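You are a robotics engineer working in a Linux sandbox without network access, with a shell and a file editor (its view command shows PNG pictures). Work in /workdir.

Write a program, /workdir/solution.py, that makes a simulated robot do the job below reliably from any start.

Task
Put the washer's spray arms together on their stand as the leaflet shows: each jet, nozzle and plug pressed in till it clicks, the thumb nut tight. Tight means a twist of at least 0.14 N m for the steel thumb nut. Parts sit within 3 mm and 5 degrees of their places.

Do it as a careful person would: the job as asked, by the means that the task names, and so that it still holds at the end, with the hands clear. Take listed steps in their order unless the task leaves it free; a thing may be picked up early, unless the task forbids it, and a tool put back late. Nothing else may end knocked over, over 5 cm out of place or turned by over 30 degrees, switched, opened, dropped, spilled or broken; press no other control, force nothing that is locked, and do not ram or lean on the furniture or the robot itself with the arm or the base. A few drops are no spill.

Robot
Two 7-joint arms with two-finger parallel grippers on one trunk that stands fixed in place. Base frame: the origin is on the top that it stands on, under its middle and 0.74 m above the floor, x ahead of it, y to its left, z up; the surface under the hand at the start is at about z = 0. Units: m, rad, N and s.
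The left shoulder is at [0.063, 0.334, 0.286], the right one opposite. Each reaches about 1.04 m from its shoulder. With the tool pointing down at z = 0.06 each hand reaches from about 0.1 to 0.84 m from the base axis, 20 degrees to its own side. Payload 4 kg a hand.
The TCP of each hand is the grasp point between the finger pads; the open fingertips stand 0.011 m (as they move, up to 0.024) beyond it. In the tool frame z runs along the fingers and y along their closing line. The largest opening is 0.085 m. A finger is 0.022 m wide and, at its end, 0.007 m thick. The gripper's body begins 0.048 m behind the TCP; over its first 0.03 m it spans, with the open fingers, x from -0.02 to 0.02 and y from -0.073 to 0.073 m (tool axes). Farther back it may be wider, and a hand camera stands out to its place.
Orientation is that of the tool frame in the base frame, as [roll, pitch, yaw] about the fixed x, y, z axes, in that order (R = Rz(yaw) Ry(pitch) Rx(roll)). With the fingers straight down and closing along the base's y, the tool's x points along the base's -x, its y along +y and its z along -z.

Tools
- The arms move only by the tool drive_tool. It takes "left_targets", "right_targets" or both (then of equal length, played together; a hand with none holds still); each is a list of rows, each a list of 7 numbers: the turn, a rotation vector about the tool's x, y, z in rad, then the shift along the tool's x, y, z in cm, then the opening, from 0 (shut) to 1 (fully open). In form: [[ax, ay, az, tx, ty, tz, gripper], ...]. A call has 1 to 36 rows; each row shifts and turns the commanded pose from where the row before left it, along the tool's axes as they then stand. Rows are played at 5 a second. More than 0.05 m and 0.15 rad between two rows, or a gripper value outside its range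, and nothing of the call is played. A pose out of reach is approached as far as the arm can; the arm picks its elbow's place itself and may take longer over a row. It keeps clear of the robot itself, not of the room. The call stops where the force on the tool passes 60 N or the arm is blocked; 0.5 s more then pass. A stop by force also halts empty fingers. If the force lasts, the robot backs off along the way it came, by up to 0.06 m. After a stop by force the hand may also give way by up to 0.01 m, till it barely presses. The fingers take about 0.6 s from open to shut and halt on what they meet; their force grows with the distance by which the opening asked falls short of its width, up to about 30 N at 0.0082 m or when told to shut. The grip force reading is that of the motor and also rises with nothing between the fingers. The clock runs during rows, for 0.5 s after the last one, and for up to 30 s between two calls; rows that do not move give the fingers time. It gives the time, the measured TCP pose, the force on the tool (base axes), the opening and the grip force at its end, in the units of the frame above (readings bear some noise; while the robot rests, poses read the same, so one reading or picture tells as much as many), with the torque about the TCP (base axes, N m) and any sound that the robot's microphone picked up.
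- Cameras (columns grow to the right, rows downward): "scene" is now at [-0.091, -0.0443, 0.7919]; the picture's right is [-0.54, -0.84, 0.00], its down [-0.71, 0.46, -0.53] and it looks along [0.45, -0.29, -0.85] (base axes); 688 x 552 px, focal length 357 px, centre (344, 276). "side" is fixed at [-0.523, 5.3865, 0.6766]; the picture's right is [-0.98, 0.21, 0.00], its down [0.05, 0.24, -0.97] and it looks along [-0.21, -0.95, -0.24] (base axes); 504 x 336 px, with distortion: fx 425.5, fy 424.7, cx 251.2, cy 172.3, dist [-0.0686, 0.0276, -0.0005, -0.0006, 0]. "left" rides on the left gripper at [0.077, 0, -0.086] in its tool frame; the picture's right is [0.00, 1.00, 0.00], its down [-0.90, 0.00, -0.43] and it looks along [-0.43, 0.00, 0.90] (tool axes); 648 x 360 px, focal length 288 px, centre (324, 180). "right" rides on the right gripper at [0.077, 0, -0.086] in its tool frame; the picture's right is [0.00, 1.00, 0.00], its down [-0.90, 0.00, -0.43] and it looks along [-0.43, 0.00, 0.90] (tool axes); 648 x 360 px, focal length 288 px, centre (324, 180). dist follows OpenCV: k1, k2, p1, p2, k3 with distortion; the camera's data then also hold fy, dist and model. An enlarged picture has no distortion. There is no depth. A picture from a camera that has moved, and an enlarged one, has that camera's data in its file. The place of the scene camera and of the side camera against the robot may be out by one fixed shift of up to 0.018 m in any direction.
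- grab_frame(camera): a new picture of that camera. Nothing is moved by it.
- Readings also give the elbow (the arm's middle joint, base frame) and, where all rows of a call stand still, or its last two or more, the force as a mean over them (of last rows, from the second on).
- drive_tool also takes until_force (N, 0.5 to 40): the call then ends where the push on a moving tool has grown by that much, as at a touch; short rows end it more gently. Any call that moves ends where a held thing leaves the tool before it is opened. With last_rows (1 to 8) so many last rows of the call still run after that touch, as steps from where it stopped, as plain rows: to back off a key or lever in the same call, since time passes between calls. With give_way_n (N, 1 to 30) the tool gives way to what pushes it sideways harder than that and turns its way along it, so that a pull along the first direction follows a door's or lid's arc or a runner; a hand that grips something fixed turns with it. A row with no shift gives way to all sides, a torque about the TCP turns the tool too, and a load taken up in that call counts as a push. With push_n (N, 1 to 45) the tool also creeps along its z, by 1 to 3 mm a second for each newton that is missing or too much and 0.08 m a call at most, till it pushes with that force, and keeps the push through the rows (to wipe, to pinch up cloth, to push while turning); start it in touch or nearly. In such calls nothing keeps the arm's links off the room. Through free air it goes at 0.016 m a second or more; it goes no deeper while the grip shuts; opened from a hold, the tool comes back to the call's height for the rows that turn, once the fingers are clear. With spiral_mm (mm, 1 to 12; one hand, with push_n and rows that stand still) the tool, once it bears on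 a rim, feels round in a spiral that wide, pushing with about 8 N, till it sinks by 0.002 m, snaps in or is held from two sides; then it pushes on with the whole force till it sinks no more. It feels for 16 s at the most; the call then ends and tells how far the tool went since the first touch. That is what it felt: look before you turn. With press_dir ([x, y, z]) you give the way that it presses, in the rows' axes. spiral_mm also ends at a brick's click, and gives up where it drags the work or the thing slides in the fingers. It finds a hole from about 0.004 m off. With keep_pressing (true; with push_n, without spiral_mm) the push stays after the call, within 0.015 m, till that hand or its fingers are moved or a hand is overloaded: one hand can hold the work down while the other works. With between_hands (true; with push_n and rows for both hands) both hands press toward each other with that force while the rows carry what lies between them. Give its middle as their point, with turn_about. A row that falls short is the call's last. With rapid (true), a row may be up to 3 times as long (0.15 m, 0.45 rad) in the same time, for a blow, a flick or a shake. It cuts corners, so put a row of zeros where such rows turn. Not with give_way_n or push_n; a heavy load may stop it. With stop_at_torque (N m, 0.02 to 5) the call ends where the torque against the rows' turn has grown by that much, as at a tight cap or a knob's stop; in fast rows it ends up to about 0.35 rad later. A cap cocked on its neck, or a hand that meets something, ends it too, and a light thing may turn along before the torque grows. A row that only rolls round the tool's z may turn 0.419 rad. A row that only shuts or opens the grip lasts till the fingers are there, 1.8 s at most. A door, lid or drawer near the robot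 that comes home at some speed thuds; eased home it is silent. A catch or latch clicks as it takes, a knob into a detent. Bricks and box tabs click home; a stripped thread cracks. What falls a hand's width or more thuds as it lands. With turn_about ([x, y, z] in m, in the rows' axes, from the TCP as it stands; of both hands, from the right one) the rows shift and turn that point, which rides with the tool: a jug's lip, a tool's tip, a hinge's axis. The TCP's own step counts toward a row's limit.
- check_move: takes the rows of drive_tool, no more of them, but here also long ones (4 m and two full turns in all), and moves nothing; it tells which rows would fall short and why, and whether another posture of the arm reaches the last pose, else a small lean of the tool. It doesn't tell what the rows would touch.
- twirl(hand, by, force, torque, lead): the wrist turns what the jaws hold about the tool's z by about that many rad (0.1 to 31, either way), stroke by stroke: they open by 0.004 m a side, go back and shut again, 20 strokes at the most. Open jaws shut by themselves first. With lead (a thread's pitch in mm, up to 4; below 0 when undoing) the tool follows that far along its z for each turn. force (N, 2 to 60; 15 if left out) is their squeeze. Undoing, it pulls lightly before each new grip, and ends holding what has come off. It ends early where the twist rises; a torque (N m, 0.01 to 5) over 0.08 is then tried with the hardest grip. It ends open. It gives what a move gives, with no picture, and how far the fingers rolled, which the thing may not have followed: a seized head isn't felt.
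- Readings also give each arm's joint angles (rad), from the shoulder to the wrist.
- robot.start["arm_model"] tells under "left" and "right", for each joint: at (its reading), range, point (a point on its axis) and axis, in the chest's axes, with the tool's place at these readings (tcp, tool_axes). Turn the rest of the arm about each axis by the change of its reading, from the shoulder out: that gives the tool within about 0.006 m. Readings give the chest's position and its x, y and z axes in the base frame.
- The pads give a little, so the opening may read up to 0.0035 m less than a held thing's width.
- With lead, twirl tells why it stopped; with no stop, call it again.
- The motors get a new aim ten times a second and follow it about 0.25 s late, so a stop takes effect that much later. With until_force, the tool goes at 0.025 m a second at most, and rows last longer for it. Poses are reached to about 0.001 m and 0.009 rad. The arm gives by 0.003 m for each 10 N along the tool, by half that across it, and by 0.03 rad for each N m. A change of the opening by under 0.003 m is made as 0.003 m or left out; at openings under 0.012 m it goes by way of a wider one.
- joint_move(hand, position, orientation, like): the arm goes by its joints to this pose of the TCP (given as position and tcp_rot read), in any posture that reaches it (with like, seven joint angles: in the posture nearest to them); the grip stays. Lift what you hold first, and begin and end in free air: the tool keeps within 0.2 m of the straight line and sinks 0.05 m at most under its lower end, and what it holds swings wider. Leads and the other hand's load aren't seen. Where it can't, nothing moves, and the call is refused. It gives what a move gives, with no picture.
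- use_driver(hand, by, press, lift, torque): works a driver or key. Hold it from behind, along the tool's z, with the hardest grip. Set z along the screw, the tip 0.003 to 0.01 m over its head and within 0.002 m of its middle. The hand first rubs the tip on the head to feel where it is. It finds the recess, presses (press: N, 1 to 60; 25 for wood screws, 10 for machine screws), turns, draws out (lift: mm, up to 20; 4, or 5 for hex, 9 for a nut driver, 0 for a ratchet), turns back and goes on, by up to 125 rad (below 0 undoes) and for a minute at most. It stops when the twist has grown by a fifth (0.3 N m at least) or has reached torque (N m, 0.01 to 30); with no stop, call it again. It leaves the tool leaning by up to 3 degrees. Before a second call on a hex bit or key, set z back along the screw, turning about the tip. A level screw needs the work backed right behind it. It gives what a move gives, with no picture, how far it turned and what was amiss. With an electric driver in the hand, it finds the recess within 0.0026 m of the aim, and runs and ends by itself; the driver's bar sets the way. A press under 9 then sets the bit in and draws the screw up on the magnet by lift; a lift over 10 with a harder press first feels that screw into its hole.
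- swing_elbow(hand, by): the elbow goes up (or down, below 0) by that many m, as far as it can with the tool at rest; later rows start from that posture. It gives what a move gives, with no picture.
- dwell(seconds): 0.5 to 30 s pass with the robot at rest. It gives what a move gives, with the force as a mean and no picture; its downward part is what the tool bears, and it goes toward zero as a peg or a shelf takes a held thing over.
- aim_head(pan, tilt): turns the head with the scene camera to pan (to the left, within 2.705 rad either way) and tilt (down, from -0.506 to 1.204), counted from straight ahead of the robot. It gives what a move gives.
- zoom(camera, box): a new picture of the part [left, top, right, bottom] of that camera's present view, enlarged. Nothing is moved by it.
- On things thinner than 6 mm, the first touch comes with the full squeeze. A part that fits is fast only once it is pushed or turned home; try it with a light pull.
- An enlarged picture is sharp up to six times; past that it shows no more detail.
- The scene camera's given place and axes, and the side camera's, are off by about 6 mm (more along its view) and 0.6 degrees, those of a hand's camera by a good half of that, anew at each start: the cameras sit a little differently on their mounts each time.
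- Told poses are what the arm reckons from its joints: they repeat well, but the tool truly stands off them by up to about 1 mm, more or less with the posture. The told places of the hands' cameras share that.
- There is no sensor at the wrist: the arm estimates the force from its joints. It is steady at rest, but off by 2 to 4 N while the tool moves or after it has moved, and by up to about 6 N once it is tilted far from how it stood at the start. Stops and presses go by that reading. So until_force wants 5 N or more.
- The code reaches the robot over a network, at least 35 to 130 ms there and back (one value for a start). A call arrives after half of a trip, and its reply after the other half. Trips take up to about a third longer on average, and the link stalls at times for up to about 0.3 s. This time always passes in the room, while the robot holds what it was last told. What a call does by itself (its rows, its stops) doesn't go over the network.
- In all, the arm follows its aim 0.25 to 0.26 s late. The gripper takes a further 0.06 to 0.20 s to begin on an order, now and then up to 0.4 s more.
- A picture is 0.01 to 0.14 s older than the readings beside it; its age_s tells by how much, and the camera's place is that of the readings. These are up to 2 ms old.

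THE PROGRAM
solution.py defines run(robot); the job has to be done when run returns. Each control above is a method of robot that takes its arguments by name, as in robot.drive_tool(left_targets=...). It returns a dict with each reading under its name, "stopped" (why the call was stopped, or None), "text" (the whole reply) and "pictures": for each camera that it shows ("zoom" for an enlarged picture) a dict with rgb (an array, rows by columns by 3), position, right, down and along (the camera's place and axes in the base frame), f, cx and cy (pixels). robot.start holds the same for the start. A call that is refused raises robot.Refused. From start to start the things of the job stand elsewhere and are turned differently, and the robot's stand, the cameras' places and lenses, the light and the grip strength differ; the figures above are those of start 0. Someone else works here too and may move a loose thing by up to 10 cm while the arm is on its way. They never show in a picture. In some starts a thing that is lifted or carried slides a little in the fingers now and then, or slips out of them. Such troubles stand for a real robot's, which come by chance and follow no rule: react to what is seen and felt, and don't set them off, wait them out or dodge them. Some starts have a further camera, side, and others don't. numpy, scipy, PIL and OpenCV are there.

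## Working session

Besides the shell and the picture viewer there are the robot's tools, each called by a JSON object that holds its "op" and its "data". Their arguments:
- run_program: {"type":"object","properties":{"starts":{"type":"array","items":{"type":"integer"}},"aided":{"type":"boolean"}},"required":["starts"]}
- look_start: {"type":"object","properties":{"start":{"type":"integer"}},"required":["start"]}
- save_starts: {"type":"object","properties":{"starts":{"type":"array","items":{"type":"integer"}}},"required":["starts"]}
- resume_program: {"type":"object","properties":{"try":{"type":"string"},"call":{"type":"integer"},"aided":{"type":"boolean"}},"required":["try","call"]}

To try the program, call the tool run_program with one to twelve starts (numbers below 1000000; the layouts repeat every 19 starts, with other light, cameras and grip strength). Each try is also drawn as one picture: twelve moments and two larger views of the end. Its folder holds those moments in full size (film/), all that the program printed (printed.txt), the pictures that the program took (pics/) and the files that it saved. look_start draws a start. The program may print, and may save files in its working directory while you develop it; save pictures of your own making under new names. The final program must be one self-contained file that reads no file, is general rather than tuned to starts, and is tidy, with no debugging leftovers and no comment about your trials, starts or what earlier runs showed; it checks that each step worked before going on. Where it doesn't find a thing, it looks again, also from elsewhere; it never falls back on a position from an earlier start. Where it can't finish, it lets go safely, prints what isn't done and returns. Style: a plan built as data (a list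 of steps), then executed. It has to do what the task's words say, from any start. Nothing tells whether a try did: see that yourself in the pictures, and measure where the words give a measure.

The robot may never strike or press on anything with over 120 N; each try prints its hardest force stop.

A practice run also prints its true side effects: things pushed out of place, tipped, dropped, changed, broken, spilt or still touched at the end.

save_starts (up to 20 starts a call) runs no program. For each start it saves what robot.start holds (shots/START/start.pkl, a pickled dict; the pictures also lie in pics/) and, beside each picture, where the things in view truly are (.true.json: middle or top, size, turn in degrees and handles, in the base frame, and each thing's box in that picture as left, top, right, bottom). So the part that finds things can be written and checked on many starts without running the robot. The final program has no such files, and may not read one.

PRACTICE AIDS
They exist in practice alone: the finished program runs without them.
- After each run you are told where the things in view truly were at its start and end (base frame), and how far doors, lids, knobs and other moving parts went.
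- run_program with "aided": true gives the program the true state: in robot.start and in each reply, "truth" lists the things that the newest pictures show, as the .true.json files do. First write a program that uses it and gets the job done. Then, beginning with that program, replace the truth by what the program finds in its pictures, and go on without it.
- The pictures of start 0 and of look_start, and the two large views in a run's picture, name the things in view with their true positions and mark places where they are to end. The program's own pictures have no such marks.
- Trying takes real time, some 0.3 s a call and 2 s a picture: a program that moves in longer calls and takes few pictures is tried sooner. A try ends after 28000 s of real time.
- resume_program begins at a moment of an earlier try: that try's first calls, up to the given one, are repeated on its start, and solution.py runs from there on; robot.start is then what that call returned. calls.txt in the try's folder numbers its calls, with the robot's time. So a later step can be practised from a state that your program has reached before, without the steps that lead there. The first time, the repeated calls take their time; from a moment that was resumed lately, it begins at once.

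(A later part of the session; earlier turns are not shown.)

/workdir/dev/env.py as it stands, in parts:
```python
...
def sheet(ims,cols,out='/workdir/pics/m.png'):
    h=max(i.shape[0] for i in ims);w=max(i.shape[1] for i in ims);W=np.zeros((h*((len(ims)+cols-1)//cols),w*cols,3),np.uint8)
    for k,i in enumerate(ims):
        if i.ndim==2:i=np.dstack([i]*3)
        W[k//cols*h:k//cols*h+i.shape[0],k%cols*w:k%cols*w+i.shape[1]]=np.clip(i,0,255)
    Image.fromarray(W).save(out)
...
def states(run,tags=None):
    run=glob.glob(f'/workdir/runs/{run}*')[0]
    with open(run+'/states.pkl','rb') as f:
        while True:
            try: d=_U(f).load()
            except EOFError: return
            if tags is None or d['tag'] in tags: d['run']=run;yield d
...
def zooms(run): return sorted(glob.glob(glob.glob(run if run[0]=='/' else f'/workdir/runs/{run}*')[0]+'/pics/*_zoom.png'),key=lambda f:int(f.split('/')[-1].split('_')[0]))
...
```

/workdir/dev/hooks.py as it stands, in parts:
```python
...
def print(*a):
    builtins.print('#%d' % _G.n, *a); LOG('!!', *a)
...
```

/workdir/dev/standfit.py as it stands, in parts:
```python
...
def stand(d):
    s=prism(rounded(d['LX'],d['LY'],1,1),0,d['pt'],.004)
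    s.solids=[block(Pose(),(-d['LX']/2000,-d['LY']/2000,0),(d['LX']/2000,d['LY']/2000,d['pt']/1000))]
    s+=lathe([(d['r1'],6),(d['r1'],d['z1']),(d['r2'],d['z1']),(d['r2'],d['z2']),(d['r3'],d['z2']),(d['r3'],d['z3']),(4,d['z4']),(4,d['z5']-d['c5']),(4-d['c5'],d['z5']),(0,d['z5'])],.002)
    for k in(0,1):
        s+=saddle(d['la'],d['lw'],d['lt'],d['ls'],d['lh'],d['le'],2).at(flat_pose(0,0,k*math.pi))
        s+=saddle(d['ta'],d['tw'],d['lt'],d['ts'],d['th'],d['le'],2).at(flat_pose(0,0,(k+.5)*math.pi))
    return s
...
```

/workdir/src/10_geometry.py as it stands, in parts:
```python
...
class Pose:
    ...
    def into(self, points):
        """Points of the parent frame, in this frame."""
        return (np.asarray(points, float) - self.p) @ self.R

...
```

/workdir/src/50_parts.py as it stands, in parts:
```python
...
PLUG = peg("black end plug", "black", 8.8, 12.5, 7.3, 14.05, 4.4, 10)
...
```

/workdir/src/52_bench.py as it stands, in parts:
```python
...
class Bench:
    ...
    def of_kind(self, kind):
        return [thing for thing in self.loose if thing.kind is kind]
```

View /workdir/pics/m.png

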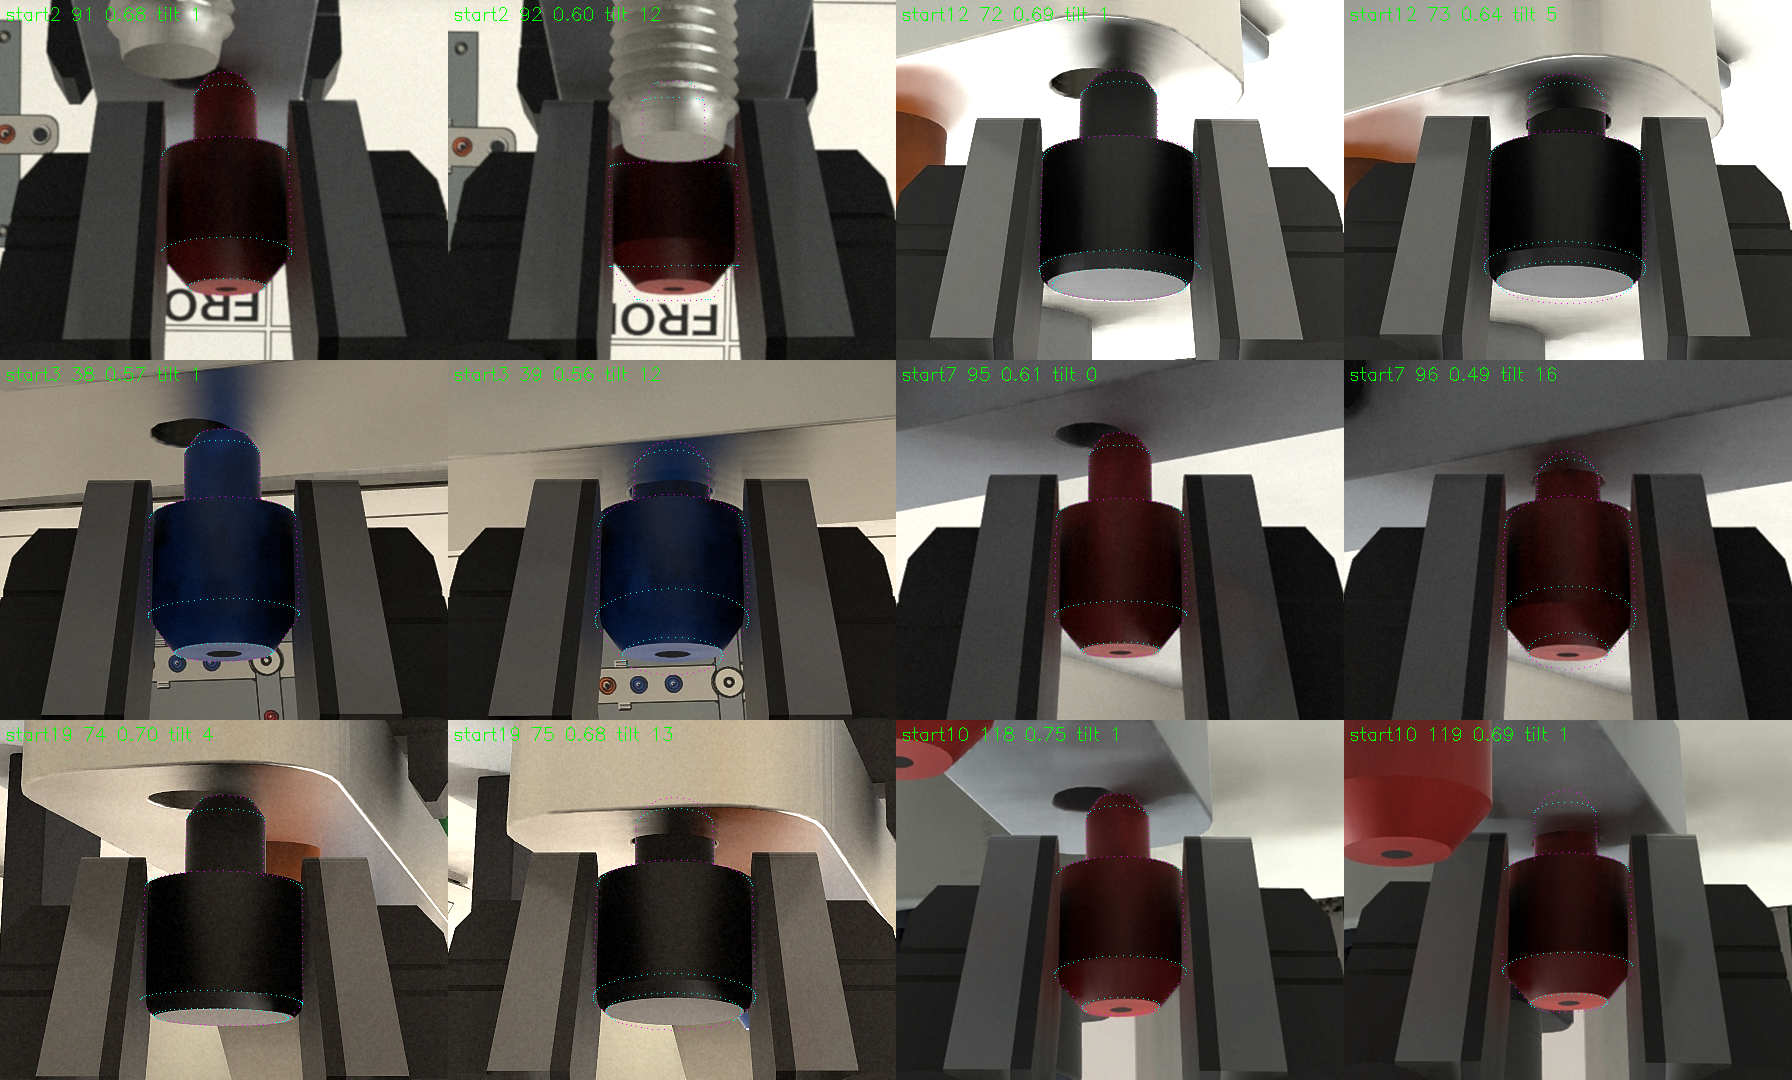

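```bash
cd /workdir && awk -F'[# ]' '$2>=535 && $2<640' runs/043_start21/log.txt | cut -c1-200 | grep -v 'travel.*True.*316\|travel.*390' | head -70; tail -30 runs/043_start21/printed.txt | cut -c1-200
```

```text
#536 914s  laid down [-70.  200.    8.8]
#542 934s  travel left True [294.7  34.6  59.9] yaw 60 lean 52 0.4s
#544 934s   survey pic 71 1.3s loose 9 boards 2 ['m0.83 [ 5.8 -3.1  0.2] ']
#548 940s  feel short 0.5 F [1.2 2.5 0. ] w 30.0
#550 943s  gripped black end plug 0.90 cost 0.41 w 17.9
#552 950s >> joint_move {'hand': 'left', 'position': [0.38057186499835427, -0.291519531931901, 0.09245446578364565], 'like': [0.8309743898627441, 1.010137181242122, 0.0, 1.1474440584932917, -0.8194544
#552 950s !! fit the black end plug: the left arm was stopped: stopped (left hand): the held thing left the tool; the commanded pose is now the measured one
#553 951s !! the black end plug has slipped from the fingers
#553 951s  search black end plug 1 [ 0.3 -0.3  0.1]
#554 955s  travel left True [ 327.1 -200.   256.6] yaw -0 lean 15 0.1s
#556 955s   survey pic 73 5.4s loose 8 boards 2 
#556 955s   survey pic 73 5.2s loose 7 boards 2 
#557 969s  travel left True [ 248.5 -148.5  256.6] yaw -45 lean 15 0.1s
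#559 969s   survey pic 75 3.1s loose 7 boards 2 
#559 969s   survey pic 75 5.0s loose 9 boards 2 
#559 969s  berths 372 8.7s
#561 992s  travel left True [ 300.3 -327.1   62.5] yaw -84 lean 15 0.2s
#563 992s   survey pic 76 2.0s loose 8 boards 2 []
#563 992s  search black end plug 1 [ 0.3 -0.3  0. ]
#564 998s  travel left True [ 248.5 -248.5  256.6] yaw -45 lean 15 0.2s
#566 998s   survey pic 78 5.3s loose 8 boards 2 
#566 998s   survey pic 78 4.1s loose 8 boards 2 
#567 1015s  travel left True [ 351.5 -248.5  256.6] yaw -135 lean 15 0.2s
#569 1015s   survey pic 80 5.6s loose 8 boards 2 
#569 1015s   survey pic 80 5.2s loose 8 boards 2 
#570 1028s  travel left True [ 251.5 -248.5  256.6] yaw -135 lean 15 0.1s
#572 1028s   survey pic 82 6.7s loose 8 boards 2 
#572 1028s   survey pic 82 1.9s loose 8 boards 2 
#572 1028s !! fit the black end plug: there is no way to take the black end plug
#572 1028s  search black end plug 1 None
#575 1041s   survey pic 84 6.2s loose 9 boards 2 
#575 1041s   survey pic 84 3.3s loose 9 boards 2 
#575 1041s  berths 372 11.0s
#577 1069s  travel left True [ 301.8 -326.9   62.5] yaw -80 lean 15 0.2s
#579 1069s   survey pic 85 3.0s loose 8 boards 2 []
#579 1069s  search black end plug 1 [ 0.3 -0.3  0. ]
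#580 1076s  travel left True [ 248.5 -248.5  256.6] yaw -45 lean 15 0.2s
#582 1076s   survey pic 87 5.5s loose 8 boards 2 
#582 1076s   survey pic 87 4.1s loose 8 boards 2 
#583 1093s  travel left True [ 351.5 -248.5  256.6] yaw -135 lean 15 0.2s
#585 1093s   survey pic 89 5.0s loose 8 boards 2 
#585 1093s   survey pic 89 3.6s loose 8 boards 2 
#586 1103s  travel left True [ 251.5 -248.5  256.6] yaw -135 lean 15 0.1s
#588 1103s   survey pic 91 6.4s loose 8 boards 2 
#588 1103s   survey pic 91 2.5s loose 8 boards 2 
#588 1103s !! fit the black end plug: there is no way to take the black end plug
#588 1103s !! fit the black end plug: no black end plug is to be seen
#588 1103s !! fit the black end plug: no black end plug is to be seen
#588 1103s !! fit the black end plug: no black end plug is to be seen
#588 1103s !! fit the black end plug: no black end plug is to be seen
#588 1103s !! fit the black end plug: no black end plug is to be seen
#588 1103s !! fit the black end plug: no black end plug is to be seen
#588 1103s !! fit the black end plug: no black end plug is to be seen
#588 1103s !! fit the black end plug: no black end plug is to be seen
#588 1103s !! fit the black end plug: no black end plug is to be seen
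#588 1103s STEP take the hands away  real 2171 cpu 353
#590 1121s !! Not done: fit the black end plug; fit the spacer sleeve; fit the rinse arm; fit the red nozzle; fit the red nozzle; fit the red nozzle; fit the red nozzle; fit the brass bush; fit the th
#590 1121s END real 2183 cpu 353
#28 counts [1, 1, 1, 1, 1, 1, 2, 2, 4, 4] 2
#48 keep the blue jet within reach: the fingers did not close on the blue jet
#552 fit the black end plug: the left arm was stopped: stopped (left hand): the held thing left the tool; the commanded pose is now the measured one
#553 the black end plug has slipped from the fingers
#572 fit the black end plug: there is no way to take the black end plug
#588 fit the black end plug: there is no way to take the black end plug
#588 fit the black end plug: no black end plug is to be seen
#588 fit the black end plug: no black end plug is to be seen
#588 fit the black end plug: no black end plug is to be seen
#588 fit the black end plug: no black end plug is to be seen
#588 fit the black end plug: no black end plug is to be seen
#588 fit the black end plug: no black end plug is to be seen
#588 fit the black end plug: no black end plug is to be seen
#588 fit the black end plug: no black end plug is to be seen
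#588 fit the black end plug: no black end plug is to be seen
#590 Not done: fit the black end plug; fit the spacer sleeve; fit the rinse arm; fit the red nozzle; fit the red nozzle; fit the red nozzle; fit the red nozzle; fit the brass bush; fit the thumb nut
```

```bash
cd /workdir && ls runs/043_start21 runs/043_start21/film; cat dev/slips.py; cat dev/cover.py; cat src/62_grasps.py
```

```text
runs/043_start21:
calls.txt
film
film.png
leaflet.png
log.txt
pics
printed.txt
solution.py
states.pkl

runs/043_start21/film:
00_0s.png
01_39s.png
02_92s.png
03_156s.png
04_240s.png
05_314s.png
06_374s.png
07_475s.png
08_590s.png
09_739s.png
10_910s.png
11_1121s.png
import sys,glob,re
for pat in sys.argv[1:]:
  for run in sorted(glob.glob('/workdir/runs/%s*'%pat)):
    try: L=open(run+'/log.txt').read().split('\n')
    except: continue
    g=None;ng=0;out=[]
    for i,l in enumerate(L):
        if ' gripped ' in l: g=l.split();ng+=1
        if 'held thing left' in l and '!!' in l:
            w=l.split();nxt=next((x for x in L[i:i+12] if 'search' in x),'')
            out.append('%s(%d) +%dc +%ds %s'%(g[4] if g[3]!='black' else 'plug',ng,int(w[0][1:])-int(g[0][1:]),int(w[1][:-1])-int(g[1][:-1]),'J' if 'joint_move' in L[i-1] else 'D'))
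    print(run.split('/')[-1],ng,'|',' ; '.join(out))
# python3 dev/cover.py seed mode seconds : can a stray round the stand / at the leaflet's foot be got out?
exec(open('/workdir/dev/env.py').read())
seed,mode,T=int(sys.argv[1]),sys.argv[2],float(sys.argv[3]);rng=np.random.default_rng(seed);t0=time.time()
def case(k):
    rng=np.random.default_rng(k);L=int(rng.integers(19));f=fit_of(L);b=f.bench;seats=list(f.seats.values())
    n=int(rng.choice([i for i,s in enumerate(seats) if s.kind.form!='bar']));seat=seats[n];kind=seat.kind;b.fitted=seats[:n]
    for s in seats[:n+1]: b.loose.remove(b.of_kind(s.kind)[0]) if b.of_kind(s.kind) else 0
    for a in f.arms: a.aim,a.drift=a.home,np.zeros(3)
    leaf=b.stand*b.leaflet;S=Solids([s._replace(margin=0.) for s in b.solids()+[a.foot for a in f.arms]])
    for _ in range(999):
        lying=kind.form=='peg' or kind is SLEEVE and rng.random()<.7
        q=leaf.out((-rng.uniform(0.004,.022),rng.uniform(-.2,.2),0)) if mode=='leaf' else b.stand.out((rng.uniform(-.13,.13),rng.uniform(-.19,.19),0))
        t=Thing(kind,resting(kind,q,heading(rng.uniform(0,7)),0) if lying else flat_pose(*q[:2]))
        t=Thing(kind,t.pose.raised(b.level_under(Thing(kind,t.pose.raised(.01)))))
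        c=S.clearance(t.points+.0008*UP)
        if c>0 and (mode!='leaf' or Solids([s._replace(margin=0.) for s in moved(LEAFLET.solids,leaf)]).clearance(t.points)<.003): break
    b.loose.append(t);return L,f,seat,t
if __name__=='__main__':
  k=seed*1000
  while time.time()-t0<T:
    k+=1;L,f,seat,t=case(k);P=f.planner();t1=time.time()
    r='pick' if P.best(P.picks(t)) else 'tight' if P.best(P.picks(t,tight_grasps)) else 'sweep' if P.freeing_sweep(t) else 'NONE'
    print(k,r,'L',L,t.kind.name,len(f.bench.fitted),np.round(f.bench.stand.into(t.middle)*1000),'ax %.0f'%math.degrees(math.atan2(t.axis[1],t.axis[0])) if t.is_lying else '','%.0fs'%(time.time()-t1),flush=True)
# ---------------------------------------------------------------- ways of holding a part

YAWS = np.arange(24) * math.pi / 12
FINGER_GAP = 0.0012
LEANS = (0.0, 0.27, -0.27, 0.52, -0.52, 0.66, -0.68, 0.8, 1.0)
FINE_LEANS = np.linspace(-0.75, 1.2, 27)

# `lie` is the part's pose once the fingers have closed and drawn it straight.
Grasp = namedtuple("Grasp", "cost pose width lie")


def pinch(point, floor, yaw, lean, width, by_front=False):
    """The tool's pose with the pads' lowest corner at the height `floor`, and their middle (or their front edge)
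    level with a point."""
    height, slope = point[2] - floor, max(math.tan(abs(lean)), 1e-6)
    back, front = -height * slope, min(height / slope, 2 * PAD_HALF_WIDTH / math.cos(lean) - height * slope)
    side, axes = math.copysign(1, lean), tool_axes(yaw, lean)
    corner = point - height * UP - side * (front if by_front else (back + front) / 2) * heading(yaw)
    return Pose(corner - axes @ (-side * PAD_HALF_WIDTH, 0.0, fingertip(width)), axes)


def bar_grasps(thing, level):
    """Grasps across a spray arm, near its middle; the high ones clear the stand's plate."""
    kind, width = thing.kind, 2 * thing.kind.radius
    offsets = (0.0, 0.01, -0.01, 0.02, -0.02, 0.03, -0.03) + (0.05, -0.05, 0.08, -0.08) * (kind is RINSE_ARM)
    for yaw, offset, lean, (high, floor) in itertools.product(
            (thing.pose.yaw, thing.pose.yaw + math.pi), offsets, (0.0, 0.2, -0.2, 0.4, -0.4, 0.6),
            ((0.0, 0.002), (1.0, PLATE_TOP + 0.002))):
        point = (*thing.pose.p[:2], level + 0.65 * kind.height + high * 0.002) + offset * heading(yaw)
        cost = (45 if kind is WASH_ARM else 20) * abs(offset) + 1.2 * abs(lean) + high
        yield Grasp(cost, pinch(point, level + floor, yaw, lean, width), width, thing.pose)


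def upright_grasps(thing, level, leans):
    kind, width = thing.kind, 2 * thing.kind.radius
    floor = level + max(0.0015, kind.height - 0.012)
    point = np.array([*thing.middle[:2], (floor + 2 * (level + kind.height)) / 3])
    for yaw, lean in itertools.product(YAWS, leans):
        yield Grasp(abs(lean), pinch(point, floor, yaw, lean, width), width, thing.pose)


def axis_point(thing, level, z):
    """A point on the axis of a thing that lies on its side."""
    return np.array([*thing.pose.out((0.0, 0.0, z))[:2], level + thing.kind.radius])


def lying_grasps(thing, level, leans):
    """Grasps across the barrel, also a little askew, and from end to end."""
    kind, width, floor = thing.kind, 2 * thing.kind.radius, level + FINGER_GAP
    stemward, centre = math.atan2(-thing.axis[1], -thing.axis[0]), Pose(axis_point(thing, level, kind.barrel / 2))
    for side, skew, lean in itertools.product((0.0, math.pi), (0.0, 0.2, -0.2, 0.38, -0.38), leans):
        pose = pinch(centre.p, floor, stemward + side + skew, lean, width)
        lie = centre * flat_pose(0, 0, skew) * centre.inverse() * thing.pose
        yield Grasp(0.8 * abs(lean) + 3 * abs(skew), pose, width, lie)
    length = kind.height + kind.stem
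    for side, lean in itertools.product((math.pi / 2, -math.pi / 2), leans) if abs(thing.axis[2]) < 0.2 else ():
        pose = pinch(axis_point(thing, level, kind.height - length / 2), floor, stemward + side, lean, length)
        yield Grasp(0.7 + 0.8 * abs(lean), pose, length, thing.pose)


def corner_grasps(thing, level, leans):
    """Grasps of a lying thing from corner to corner."""
    stemward = math.atan2(-thing.axis[1], -thing.axis[0])
    for side, skew in itertools.product((math.pi / 2, -math.pi / 2), (0.26, -0.26, 0.52, -0.52, 0.79, -0.79)):
        yaw = stemward + side + skew
        reach = thing.points @ heading(yaw + math.pi / 2)
        middle, width = thing.points[[reach.argmin(), reach.argmax()]].mean(0), np.ptp(reach) - 0.001
        for lean in leans:
            pose = pinch(np.array([*middle[:2], level + thing.kind.radius]), level + FINGER_GAP, yaw, lean, width)
            yield Grasp(1.2 + 0.8 * abs(lean), pose, width, thing.pose)


def head_grasps(thing, level):
    """Grasps of a lying peg from behind its head, which leave the stem standing out."""
    kind, width, stemward = thing.kind, 2 * thing.kind.radius, math.atan2(-thing.axis[1], -thing.axis[0])
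    for cost, lean in ((0.0, 0.9), (0.25, 1.02), (0.5, 0.78)):
        overhang = (2 * PAD_HALF_WIDTH * math.sin(lean) + FINGER_GAP - kind.radius) / math.tan(lean)
        front = axis_point(thing, level, float(np.clip(overhang + 0.0065 - kind.stem, 0.0042, 0.0056)))
        pose = pinch(front, level + FINGER_GAP, stemward, lean, width, by_front=True)
        yield Grasp(cost, pose, width, thing.pose)


def fitting_grasps(thing, level):
    """The grasps after which a part can be fitted."""
    if thing.kind.form == "bar":
        return bar_grasps(thing, level)
    if thing.kind.form == "peg":
        return head_grasps(thing, level) if abs(thing.axis[2]) < 0.2 else ()
    return () if thing.is_lying else upright_grasps(thing, level, (0.0,) if thing.kind is NUT else LEANS)


def all_grasps(thing, level):
    if thing.kind.form == "bar":
        return bar_grasps(thing, level)
    if thing.is_lying:
        return itertools.chain(lying_grasps(thing, level, LEANS), fitting_grasps(thing, level))
    return upright_grasps(thing, level, LEANS)


def tight_grasps(thing, level):
    """Grasps for a small thing in a tight spot: in finer steps, and also with the edge of the pads."""
    sources = (lying_grasps, corner_grasps) if thing.is_lying else (upright_grasps,)
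    for grasp in itertools.chain(*(source(thing, level, FINE_LEANS) for source in sources)):
        yaw, lean = yaw_and_lean(grasp.pose)
        for shift in (0.0, 0.004, -0.004, 0.0075, -0.0075) if abs(lean) < 0.35 else (0.0,):
            yield Grasp(grasp.cost + 100 * abs(shift), grasp.pose.shifted(shift * heading(yaw)), grasp.width, grasp.lie)


def finger_foot(pose, width):
    """The height of the pads' lowest corner."""
    return min(pose.out((x, y, fingertip(width)))[2] for x in (-PAD_HALF_WIDTH, PAD_HALF_WIDTH)
               for y in (-width / 2, width / 2))


def placing(held, width, goal, level):
    """The tool's pose that brings a held part to a goal, or as close over it as keeps the fingers above a level;
    and by how much that falls short."""
    pose = goal * held.pose.inverse()
    short = max(0.0, level + 0.0009 - finger_foot(pose, width))
    return pose.raised(short), short


def swivelled(held, width, pitch, roll=0.0):
    """A held part after it has turned between the pads: about their closing line, and to one side."""
    pads = Pose((0.0, 0.0, fingertip(width) - 0.008))
    aside = turn(roll * unit(cross(held.axis, (0.0, 1.0, 0.0))))
    return Thing(held.kind, pads * Pose(R=about_y(pitch) @ aside) * pads.inverse() * held.pose)


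def rolled(held, pose):
    """A lying part's pose, rolled about its axis so that the fingers that hold it point down as far as they can;
    for one that is held by its ends, also with the fingers leaning."""
    fingers, down = held.pose.R[2], -pose.R[2]
    upright = math.atan2(down[1], down[0]) - math.atan2(fingers[1], fingers[0])
    leans = (0.0, 0.3, -0.3, 0.6, -0.6) if abs(held.axis[1]) > 0.7 else (0.0,)
    return [pose * flat_pose(0, 0, upright + lean) for lean in leans]
```

```bash
cd /workdir && cat > /tmp/a.py <<'E'
exec(open('/workdir/dev/env.py').read())
z=zooms('043_start21')
sheet([np.array(Image.open(z[i])) for i in (72,74,75,76,77,79,83,85)],2)
for d in states('043_start21',('survey',)):
    if d['pic']==76:
        b=d['bench'];print(b.stand.p,b.stand.yaw,[ (b.stand.into(t.middle)*1000,t.axis,t.merit) for t in b.of_kind(PLUG)])
E
python3 /tmp/a.py; python3 dev/slips.py 039 040 041 042 043
```

```text
[ 0.373 -0.152  0.   ] 0.001930494029813965 [(array([ -72.321, -179.316,    8.849]), array([-0.113,  0.994, -0.001]), np.float64(0.5698399296102516))]
039_start10 0 | 
039_start11 0 | 
039_start12 0 | 
039_start13 0 | 
039_start14 0 | 
039_start15 0 | 
039_start16 0 | 
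039_start17 0 | 
039_start18 0 | 
039_start7 0 | 
039_start8 0 | 
039_start9 0 | 
040_start1 1 | 
040_start11 1 | 
040_start12 1 | 
040_start13 1 | 
040_start14 1 | 
040_start17 1 | 
040_start4 1 | 
040_start5 0 | 
041_start10 30 | 
041_start11 27 | jet(12) +1c +7s J
041_start12 28 | arm(19) +2c +3s J ; nozzle(25) +1c +1s J ; bush(28) +2c +5s J
041_start14 31 | nozzle(23) +2c +5s J ; nozzle(25) +2c +5s J
041_start17 29 | 
041_start3 28 | nut(28) +16c +19s D
041_start4 34 | nozzle(30) +2c +7s J ; nozzle(31) +44c +67s D ; nozzle(34) +28c +38s J
041_start5 20 | jet(10) +1c +3s J ; arm(20) +8c +19s J
041_start6 26 | nozzle(18) +61c +73s D ; nozzle(21) +33c +35s J ; nozzle(24) +2c +6s J
041_start7 23 | arm(8) +2c +4s J
041_start8 29 | jet(6) +2c +3s J ; jet(9) +2c +3s J
041_start9 13 | jet(5) +2c +11s J
042_start17 6 | 
042_start4 9 | arm(2) +1c +3s J
042_start6 10 | nozzle(6) +1c +2s J
042_start8 6 | 
043_start19 28 | 
043_start20 0 | 
043_start21 13 | plug(13) +2c +7s J
043_start22 29 | jet(5) +2c +5s J
043_start23 30 | 
043_start24 28 | 
043_start25 24 | 
043_start26 27 | 
043_start27 1 | 
043_start28 28 | jet(5) +2c +12s J ; jet(9) +1c +2s J ; jet(12) +3c +12s J
043_start29 21 | 
043_start30 25 | 
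```

View /workdir/pics/m.png

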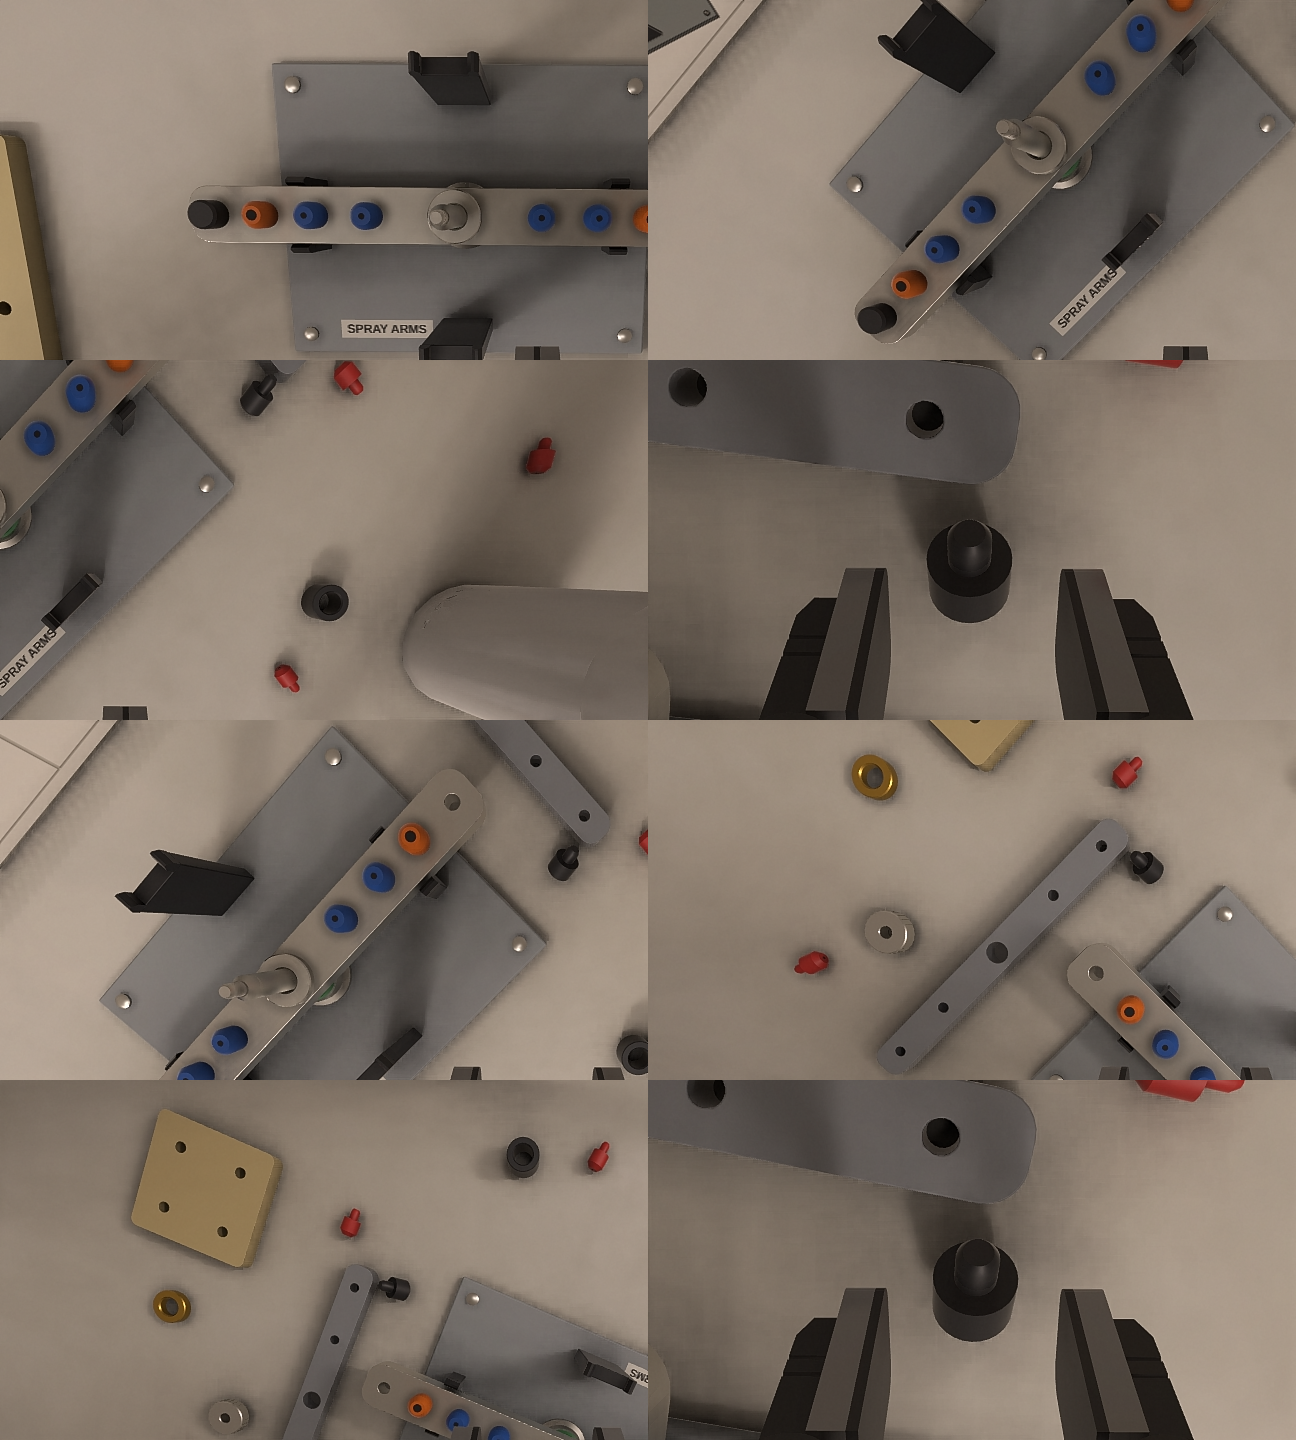

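```bash
cd /workdir && cat > /tmp/a.py <<'E'
import glob,re
for run in sorted(glob.glob('/workdir/runs/04[123]*')):
    L=open(run+'/log.txt').read().split('\n')
    end=[l for l in L if 'Not done' in l or 'put together' in l]
    for i,l in enumerate(L):
        if 'has slipped' in l:
            n=int(l.split()[0][1:]);t=int(l.split()[1][:-1])
            s=L[i+1].split('search')[-1]
            g=next((x for x in L[i+1:] if ' gripped ' in x or 'STEP' in x),'')
            ev=[x.split(': ')[-1][:40] for x in L[i+1:L.index(g) if g else None] if '!!' in x or 'swept' in x]
            print(run.split('/')[-1],n,s,'->',g[:60],ev[:3],'OK' if end and 'together' in end[0] else 'FAIL')
E
python3 /tmp/a.py; cat src/42_router.py; cat src/32_shapes.py | sed -n 1,106p
```

```text
041_start11 444  orange jet 1 [0.1 0.1 0.1] -> #457 806s  gripped orange jet -0.68 cost 1.27 w 17.5 [] FAIL
041_start12 707  rinse arm 1 [ 0.2 -0.6  0.1] -> #719 1220s  gripped rinse arm -0.40 cost 0.93 w 24.2 [] FAIL
041_start12 916  red nozzle 1 [ 0.3 -0.3  0. ] -> #933 1538s  gripped red nozzle 1.00 cost 2.97 w 14.0 [] FAIL
041_start12 1014  brass bush 1 [ 0.4 -0.3  0.1] -> #1211 2272s STEP take the hands away  real 3550 cpu 726 ['there is no way to take the brass bush', 'there is no way to take the brass bush', 'there is no way to take the brass bush'] FAIL
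041_start14 1025  red nozzle 2 [ 0.5 -0.5  0.2] -> #1037 1860s  gripped red nozzle -0.27 cost 1.02 w 22.8 [] OK
041_start14 1057  red nozzle 2 [ 0.5 -0.5  0.1] -> #1070 1931s  gripped red nozzle 0.78 cost 0.99 w 13.7 [] OK
041_start3 1090 #1094 1591s   seat pic 128 sup 0.67 seen 0.16 size -0.2 shift [-1.2  0.   0.1] yaw -0.05 -> #1104 1792s STEP take the hands away  real 2470 cpu 309 [] OK
041_start4 1135  red nozzle 1 [ 0.1 -0.1  0.2] -> #1149 2081s  gripped red nozzle 1.02 cost 1.04 w 13.5 [] FAIL
041_start4 1194  red nozzle 1 [ 0.  -0.2  0. ] -> #1207 2181s  gripped red nozzle 0.52 cost 0.42 w 14.0 [] FAIL
041_start4 1300  red nozzle 1 [0.2 0.  0.1] ->  ['fit the red nozzle; fit the brass bush; '] FAIL
041_start5 327  blue jet 1 [0.3 0.1 0.2] -> #387 803s  gripped blue jet -0.68 cost 0.56 w 17.3 [] FAIL
041_start5 757 #760 1373s   seat pic 114 sup 0.40 seen 0.36 size -0.1 shift [-1.3  0.3 -0. ] yaw 0.16 ->  ['the rinse arm does not show in its place', 'the rinse arm does not show in its place', 'the rinse arm does not show in its place'] FAIL
041_start6 809  red nozzle 2 [ 0.3 -0.6  0. ] -> #831 1279s  gripped red nozzle 0.78 cost 0.50 w 13.7 [] FAIL
041_start6 934 #935 1397s  travel right True [ 480.  -451.7  160. ] yaw 30 lean 0 0.1s -> #972 1486s  gripped red nozzle 0.90 cost 0.18 w 13.7 ['the red nozzle does not show in its plac', 'the red nozzle does not show in its plac', 'the red nozzle does not show in its plac'] FAIL
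041_start6 1062  red nozzle 1 [ 0.5 -0.5  0.3] -> #1075 1629s  gripped red nozzle -0.27 cost 0.22 w 14.0 [] FAIL
041_start7 171  wash arm 1 [ 0.4 -0.   0.1] -> #186 477s  gripped wash arm -0.40 cost 0.93 w 35.9 [] FAIL
041_start8 178  blue jet 3 [0.5 0.2 0.2] -> #196 407s  gripped blue jet 0.90 cost 0.00 w 16.7 [] FAIL
041_start8 281  blue jet 2 [0.4 0.2 0.3] -> #293 540s  gripped blue jet 0.00 cost 0.00 w 16.5 [] FAIL
041_start9 165  blue jet 3 [0.4 0.4 0.1] -> #178 395s  gripped blue jet 0.90 cost 0.82 w 16.7 [] FAIL
042_start4 83  wash arm 1 [0.2 0.1 0.2] -> #96 238s  gripped wash arm -0.40 cost 1.93 w 35.9 [] OK
042_start6 197  red nozzle 3 [ 0.5 -0.7  0.1] -> #210 426s  gripped red nozzle 0.00 cost 0.00 w 13.7 [] OK
043_start21 553  black end plug 1 [ 0.3 -0.3  0.1] -> #588 1103s STEP take the hands away  real 2171 cpu 353 ['there is no way to take the black end pl', 'there is no way to take the black end pl', 'no black end plug is to be seen'] FAIL
043_start22 168  blue jet 3 [ 0.5 -0.   0.1] -> #189 461s  gripped blue jet -0.52 cost 0.52 w 16.6 [] FAIL
043_start28 164  blue jet 3 [0.4 0.3 0.1] -> #176 411s  gripped blue jet 0.90 cost 0.81 w 16.6 [] OK
043_start28 314  blue jet 1 [ 0.4 -0.1  0. ] -> #326 712s  gripped blue jet 0.00 cost 0.71 w 25.0 [] OK
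043_start28 398  orange jet 2 [0.3 0.3 0.1] -> #410 838s  gripped orange jet -0.27 cost 0.22 w 16.6 [] OK
# ---------------------------------------------------------------- finding a way for an arm

WAY_GAP, WAY_HEIGHT = 0.012, 0.05


def hand_gap(pose, opening, solids, load=None):
    """The least gap between the hand with its load and the solids, or the table under all but the fingers."""
    clusters = hand_balls(round(opening * 1000)) + ([] if load is None else [(load.points, 0.0)])
    gap = min(pose.out(points)[:, 2].min() - radius for points, radius in clusters[1:])
    for points, radius in clusters:
        if gap < 0:
            break
        gap = min(gap, solids.clearance(pose.out(points), radius))
    return gap


class Router:
    """Finds ways, as stops between which all joints turn evenly, on which arm, hand and load keep in the clear."""

    def __init__(self, chain, opening, load, for_hand, for_links):
        self.chain, self.opening, self.load, self.for_hand, self.for_links = chain, opening, load, for_hand, for_links
        self.lowest = np.vstack([hand_balls(round(opening * 1000))[0][0]] + ([load.points] if load else []))

    def gap(self, pose):
        return hand_gap(pose, self.opening, self.for_hand, self.load)

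    def room(self, joints):
        """The tool's pose in a posture; and the gaps round the hand, under it and round the links."""
        tool, links = self.chain.links(joints)
        return tool, np.array([self.gap(tool), tool.out(self.lowest)[:, 2].min(),
                               self.for_links.clearance(*link_balls(links))])

    def is_straight(self, joints, start, goal):
        """Whether the tool may simply go straight to a goal close by."""
        posture = self.chain.posture(goal)
        if posture is None or np.abs(posture - joints).max() > 0.6 or not start.is_near(goal, 0.06, 0.6):
            return False
        least = min(0.004, self.gap(start) - 0.0005, self.gap(goal) - 0.0005)
        return all(self.gap(pose) >= least for pose in straight(start, goal, 0.006, 0.04))

    def is_free(self, first, last):
        """Whether there is room between two postures: near them as much as they have, and more farther on."""
        tools = [self.chain.forward(first + share * (last - first))[0] for share in np.linspace(0, 1, 5)]
        length = sum(np.dot(a.apart(b), (1.0, 0.2)) for a, b in zip(tools, tools[1:]))
        ends = [self.room(first), self.room(last)]
        shares = (1 - np.cos(math.pi * ticks(length + 0.05, 0.014))) / 2
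        for share in itertools.chain(*(shares[k::4] for k in (2, 0, 1, 3))):
            tool, gaps = self.room(first + share * (last - first))
            needs = [room - 0.001 + np.linalg.norm(tool.p - end.p) * np.array([0.06, 0.3, 0.0]) for end, room in ends]
            if np.any(gaps < np.min(needs + [(WAY_GAP, WAY_HEIGHT, WAY_GAP)], axis=0)):
                return False
        return True

    def stops(self, poses):
        """Those of the poses at which the arm may stop on its way, each with its posture."""
        postures = [(pose, self.chain.posture(pose)) for pose in poses]
        return [(pose, joints) for pose, joints in postures
                if self.chain.slack(joints) > 0.12 and self.room(joints)[1].min() > 0.003]

    def step_back(self, joints, pose):
        """A pose close by that is less cramped than a tight spot; None if the spot is not tight or there is none."""
        def comfort(posture):
            return np.minimum(self.room(posture)[1], (0.02, WAY_HEIGHT, 0.02)) @ (1.0, 0.2, 1.0)

        steps = [pose.shifted(0.03 * unit(way)) for way in itertools.product((-1, 0, 1), (-1, 0, 1), (0.2, 1))]
        stops = sorted(self.stops(steps), key=lambda stop: -comfort(stop[1]))
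        least = comfort(joints) + 0.001
        return next((step for step, posture in stops
                     if comfort(posture) > least and self.is_straight(joints, pose, step)), None)

    def stops_over(self, pose):
        inward = unit(self.chain.shoulder - pose.p) * LEVEL
        return self.stops([pose.raised(height) for height in (0.035, 0.08, 0.14, 0.22)]
                          + [pose.shifted(-0.08 * pose.R[:, 2]), pose.shifted(0.1 * UP + 0.08 * inward)])

    def stops_between(self, first, last):
        """Stops with the fingers down, high over the bench."""
        poses = []
        for share, roll_share, (radius, height) in itertools.product(
                (0.0, 0.5, 1.0), (0.0, 1.0), ((0.45, 0.22), (0.3, 0.3), (0.45, 0.38))):
            bearing = self.chain.sense * (first[0] + share * (last[0] - first[0]))
            roll = self.chain.sense * (first[6] + roll_share * (last[6] - first[6]))
            poses.append(Pose(self.chain.shoulder + radius * heading(bearing), tool_axes(bearing + roll)).at_height(height))
        return self.stops(poses)

    def ways(self, joints, start, goal):
        """Ways from a posture, in which the tool is at `start`, to a goal; the quickest first."""
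        first, last = (start, joints), (goal, self.chain.posture(goal))
        if last[1] is None or self.gap(goal) < 0:
            return
        choices = [[[]] + [[stop] for stop in stops] for stops in (
            self.stops_over(start), self.stops_between(joints, last[1]), self.stops_over(goal))]
        ways = [list(zip([first, *up, *across, *down], [*up, *across, *down, last]))
                for up, across, down in itertools.product(*choices)]
        verdicts = {}
        for way in sorted(ways, key=lambda legs: sum(0.3 + np.abs(b[1] - a[1]).max() for a, b in legs)):
            for a, b in sorted(way, key=lambda leg: verdicts.get((leg[0][0], leg[1][0]), 0.5)):
                if (a[0], b[0]) not in verdicts:
                    verdicts[a[0], b[0]] = self.is_free(a[1], b[1])
                if not verdicts[a[0], b[0]]:
                    break
            else:
                yield [stop for a, b in way for stop in self.pieces(a[1], b[1]) + [b]]

    def pieces(self, first, last):
        """Stops that part a long swing, so that the tool never strays far from a straight line."""
        for count in itertools.count(1):
            postures = np.linspace(first, last, 2 * count + 1)
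            tools = [self.chain.forward(joints)[0] for joints in postures]
            strays = np.array([b.p - (a.p + c.p) / 2 for a, b, c in zip(tools[::2], tools[1::2], tools[2::2])])
            if np.linalg.norm(strays, axis=1).max() < 0.15 and strays[:, 2].min() > -0.035:
                return list(zip(tools, postures))[2:-1:2]
# ---------------------------------------------------------------- shapes, as the edges that a camera sees


class Shape:
    """Creases (point, tangent and the normals of the two faces that meet there), cones round upright axes
    (x, y, r0, z0, r1, z1) and solids that stand in for the body where it hides things."""

    def __init__(self, creases=(), cones=(), solids=(), spacing=0.001):
        self.creases = np.array(creases, float).reshape(-1, 4, 3)
        self.cones, self.solids, self.spacing = list(cones), list(solids), spacing

    def __add__(self, other):
        return Shape(np.vstack([self.creases, other.creases]), self.cones + other.cones,
                     self.solids + other.solids, min(self.spacing, other.spacing))

    def at(self, frame):
        creases = self.creases @ frame.R.T
        creases[:, 0] += frame.p
        cones = [(*frame.out((x, y, 0.0))[:2], r0, z0 + frame.p[2], r1, z1 + frame.p[2])
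                 for x, y, r0, z0, r1, z1 in self.cones]
        return Shape(creases, cones, moved(self.solids, frame), self.spacing)

    def edges(self, eye):
        """Points, tangents and weights of the edges that show from `eye`."""
        points, tangents, first, second = self.creases.transpose(1, 0, 2)
        sight = unit(eye - points)
        facing = np.sort([np.sum(sight * first, 1), np.sum(sight * second, 1)], axis=0)
        weights = np.where(facing[0] < 0, 1.0, 0.7 * np.minimum(1 - np.sum(first * second, 1), 1.0))
        found = [np.column_stack([points, tangents, weights])[facing[1] > 0.02]]
        for x, y, r0, z0, r1, z1 in self.cones:
            level, length = math.hypot(eye[0] - x, eye[1] - y), math.hypot(r1 - r0, z1 - z0)
            cosine = (r0 + (r1 - r0) * (eye[2] - z0) / (z1 - z0)) / max(level, 1e-9)
            if abs(cosine) < 0.95:
                steps = ticks(length, self.spacing)[:, None]
                for side in (1, -1):
                    outward = heading(math.atan2(eye[1] - y, eye[0] - x) + side * math.acos(cosine))
                    a, b = (x, y, z0) + r0 * outward, (x, y, z1) + r1 * outward
                    found.append(np.hstack([a + steps * (b - a), np.tile([*unit(b - a), 1.0], (len(steps), 1))]))
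        found = np.vstack(found)
        if self.solids:
            lifted = found[:, :3] + 0.0005 * unit(eye - found[:, :3])
            found = found[~Solids(self.solids).hide(eye, lifted, -0.0003)]
        return found[:, :3], found[:, 3:6], found[:, 6]


def ticks(length, spacing):
    """The middles of equal pieces of a length, as shares of it."""
    count = max(1, round(length / spacing))
    return (np.arange(count) + 0.5) / count


def lathe(profile, spacing=0.001, solid=True):
    """A turned shape; the profile's (r, z) in mm run outward along the bottom, up, and inward along the top."""
    profile = np.array(profile, float) / 1000
    runs = unit(np.diff(profile, axis=0))
    creases, cones, solids = [], [], []
    for (r, z), before, after in zip(profile[1:-1], runs[:-1], runs[1:]):
        if before[0] * after[1] - before[1] * after[0] > 0.2:
            for angle in 2 * math.pi * ticks(2 * math.pi * r, min(spacing, r / 2.5)):
                outward = heading(angle)
                creases.append([r * outward + z * UP, heading(angle + math.pi / 2),
                                before[1] * outward - before[0] * UP, after[1] * outward - after[0] * UP])
    for (r0, z0), (r1, z1) in zip(profile, profile[1:]):
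        if z1 > z0:
            cones.append((0.0, 0.0, r0, z0, r1, z1))
            solids.append(drum(Pose(), min(r0, r1), z0, z1))
    return Shape(creases, cones, solids if solid else (), spacing)


def bore(x, y, z, radius, spacing=0.001):
    """The rim of a hole in a level face; sizes in mm."""
    rim = lathe([(radius + 1, z), (radius, z), (radius, z - 1)], spacing)
    return rim.at(Pose((x / 1000, y / 1000, 0.0)))


def line(a, b, spacing=0.001, first=UP, second=-UP):
    """A straight crease between two points in mm; without normals it shows from every side."""
    a, b = np.array(a, float) / 1000, np.array(b, float) / 1000
    steps = ticks(np.linalg.norm(b - a), spacing)
    return Shape([[a + step * (b - a), unit(b - a), first, second] for step in steps], spacing=spacing)


def prism(corners, bottom, top, spacing=0.003, chamfer=0.0):
    """The edges of an upright prism over corners in mm that run anticlockwise."""
    corners = np.array([(x, y, 0.0) for x, y in corners])
    runs = np.roll(corners, -1, axis=0) - corners
    outwards = unit(np.cross(runs, UP))
    shape = Shape(spacing=spacing)
    for corner, run, outward, before in zip(corners, runs, outwards, np.roll(outwards, 1, axis=0)):
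        faces = [(0.0, bottom, -UP, outward), (0.0, top, outward, UP)]
        if chamfer:
            low, high = unit(outward - UP), unit(outward + UP)
            faces = [(0.0, bottom + chamfer, low, outward), (0.0, top - chamfer, outward, high), (chamfer, top, high, UP)]
        for inset, z, first, second in faces:
            start = corner - inset * outward + z * UP
            shape += line(start, start + run, spacing, first, second)
        if np.cross(before, outward)[2] > 0.6:
            shape += line(corner + bottom * UP, corner + top * UP, spacing, before, outward)
    return shape


def rounded(length, width, radius, pieces=5):
    """The corners of a rectangle with rounded corners, anticlockwise."""
    return [(sx * (length / 2 - radius) + radius * math.cos(a), sy * (width / 2 - radius) + radius * math.sin(a))
            for quarter, (sx, sy) in enumerate(((1, 1), (-1, 1), (-1, -1), (1, -1)))
            for a in (quarter + np.linspace(0, 1, pieces + 1)) * math.pi / 2]
```

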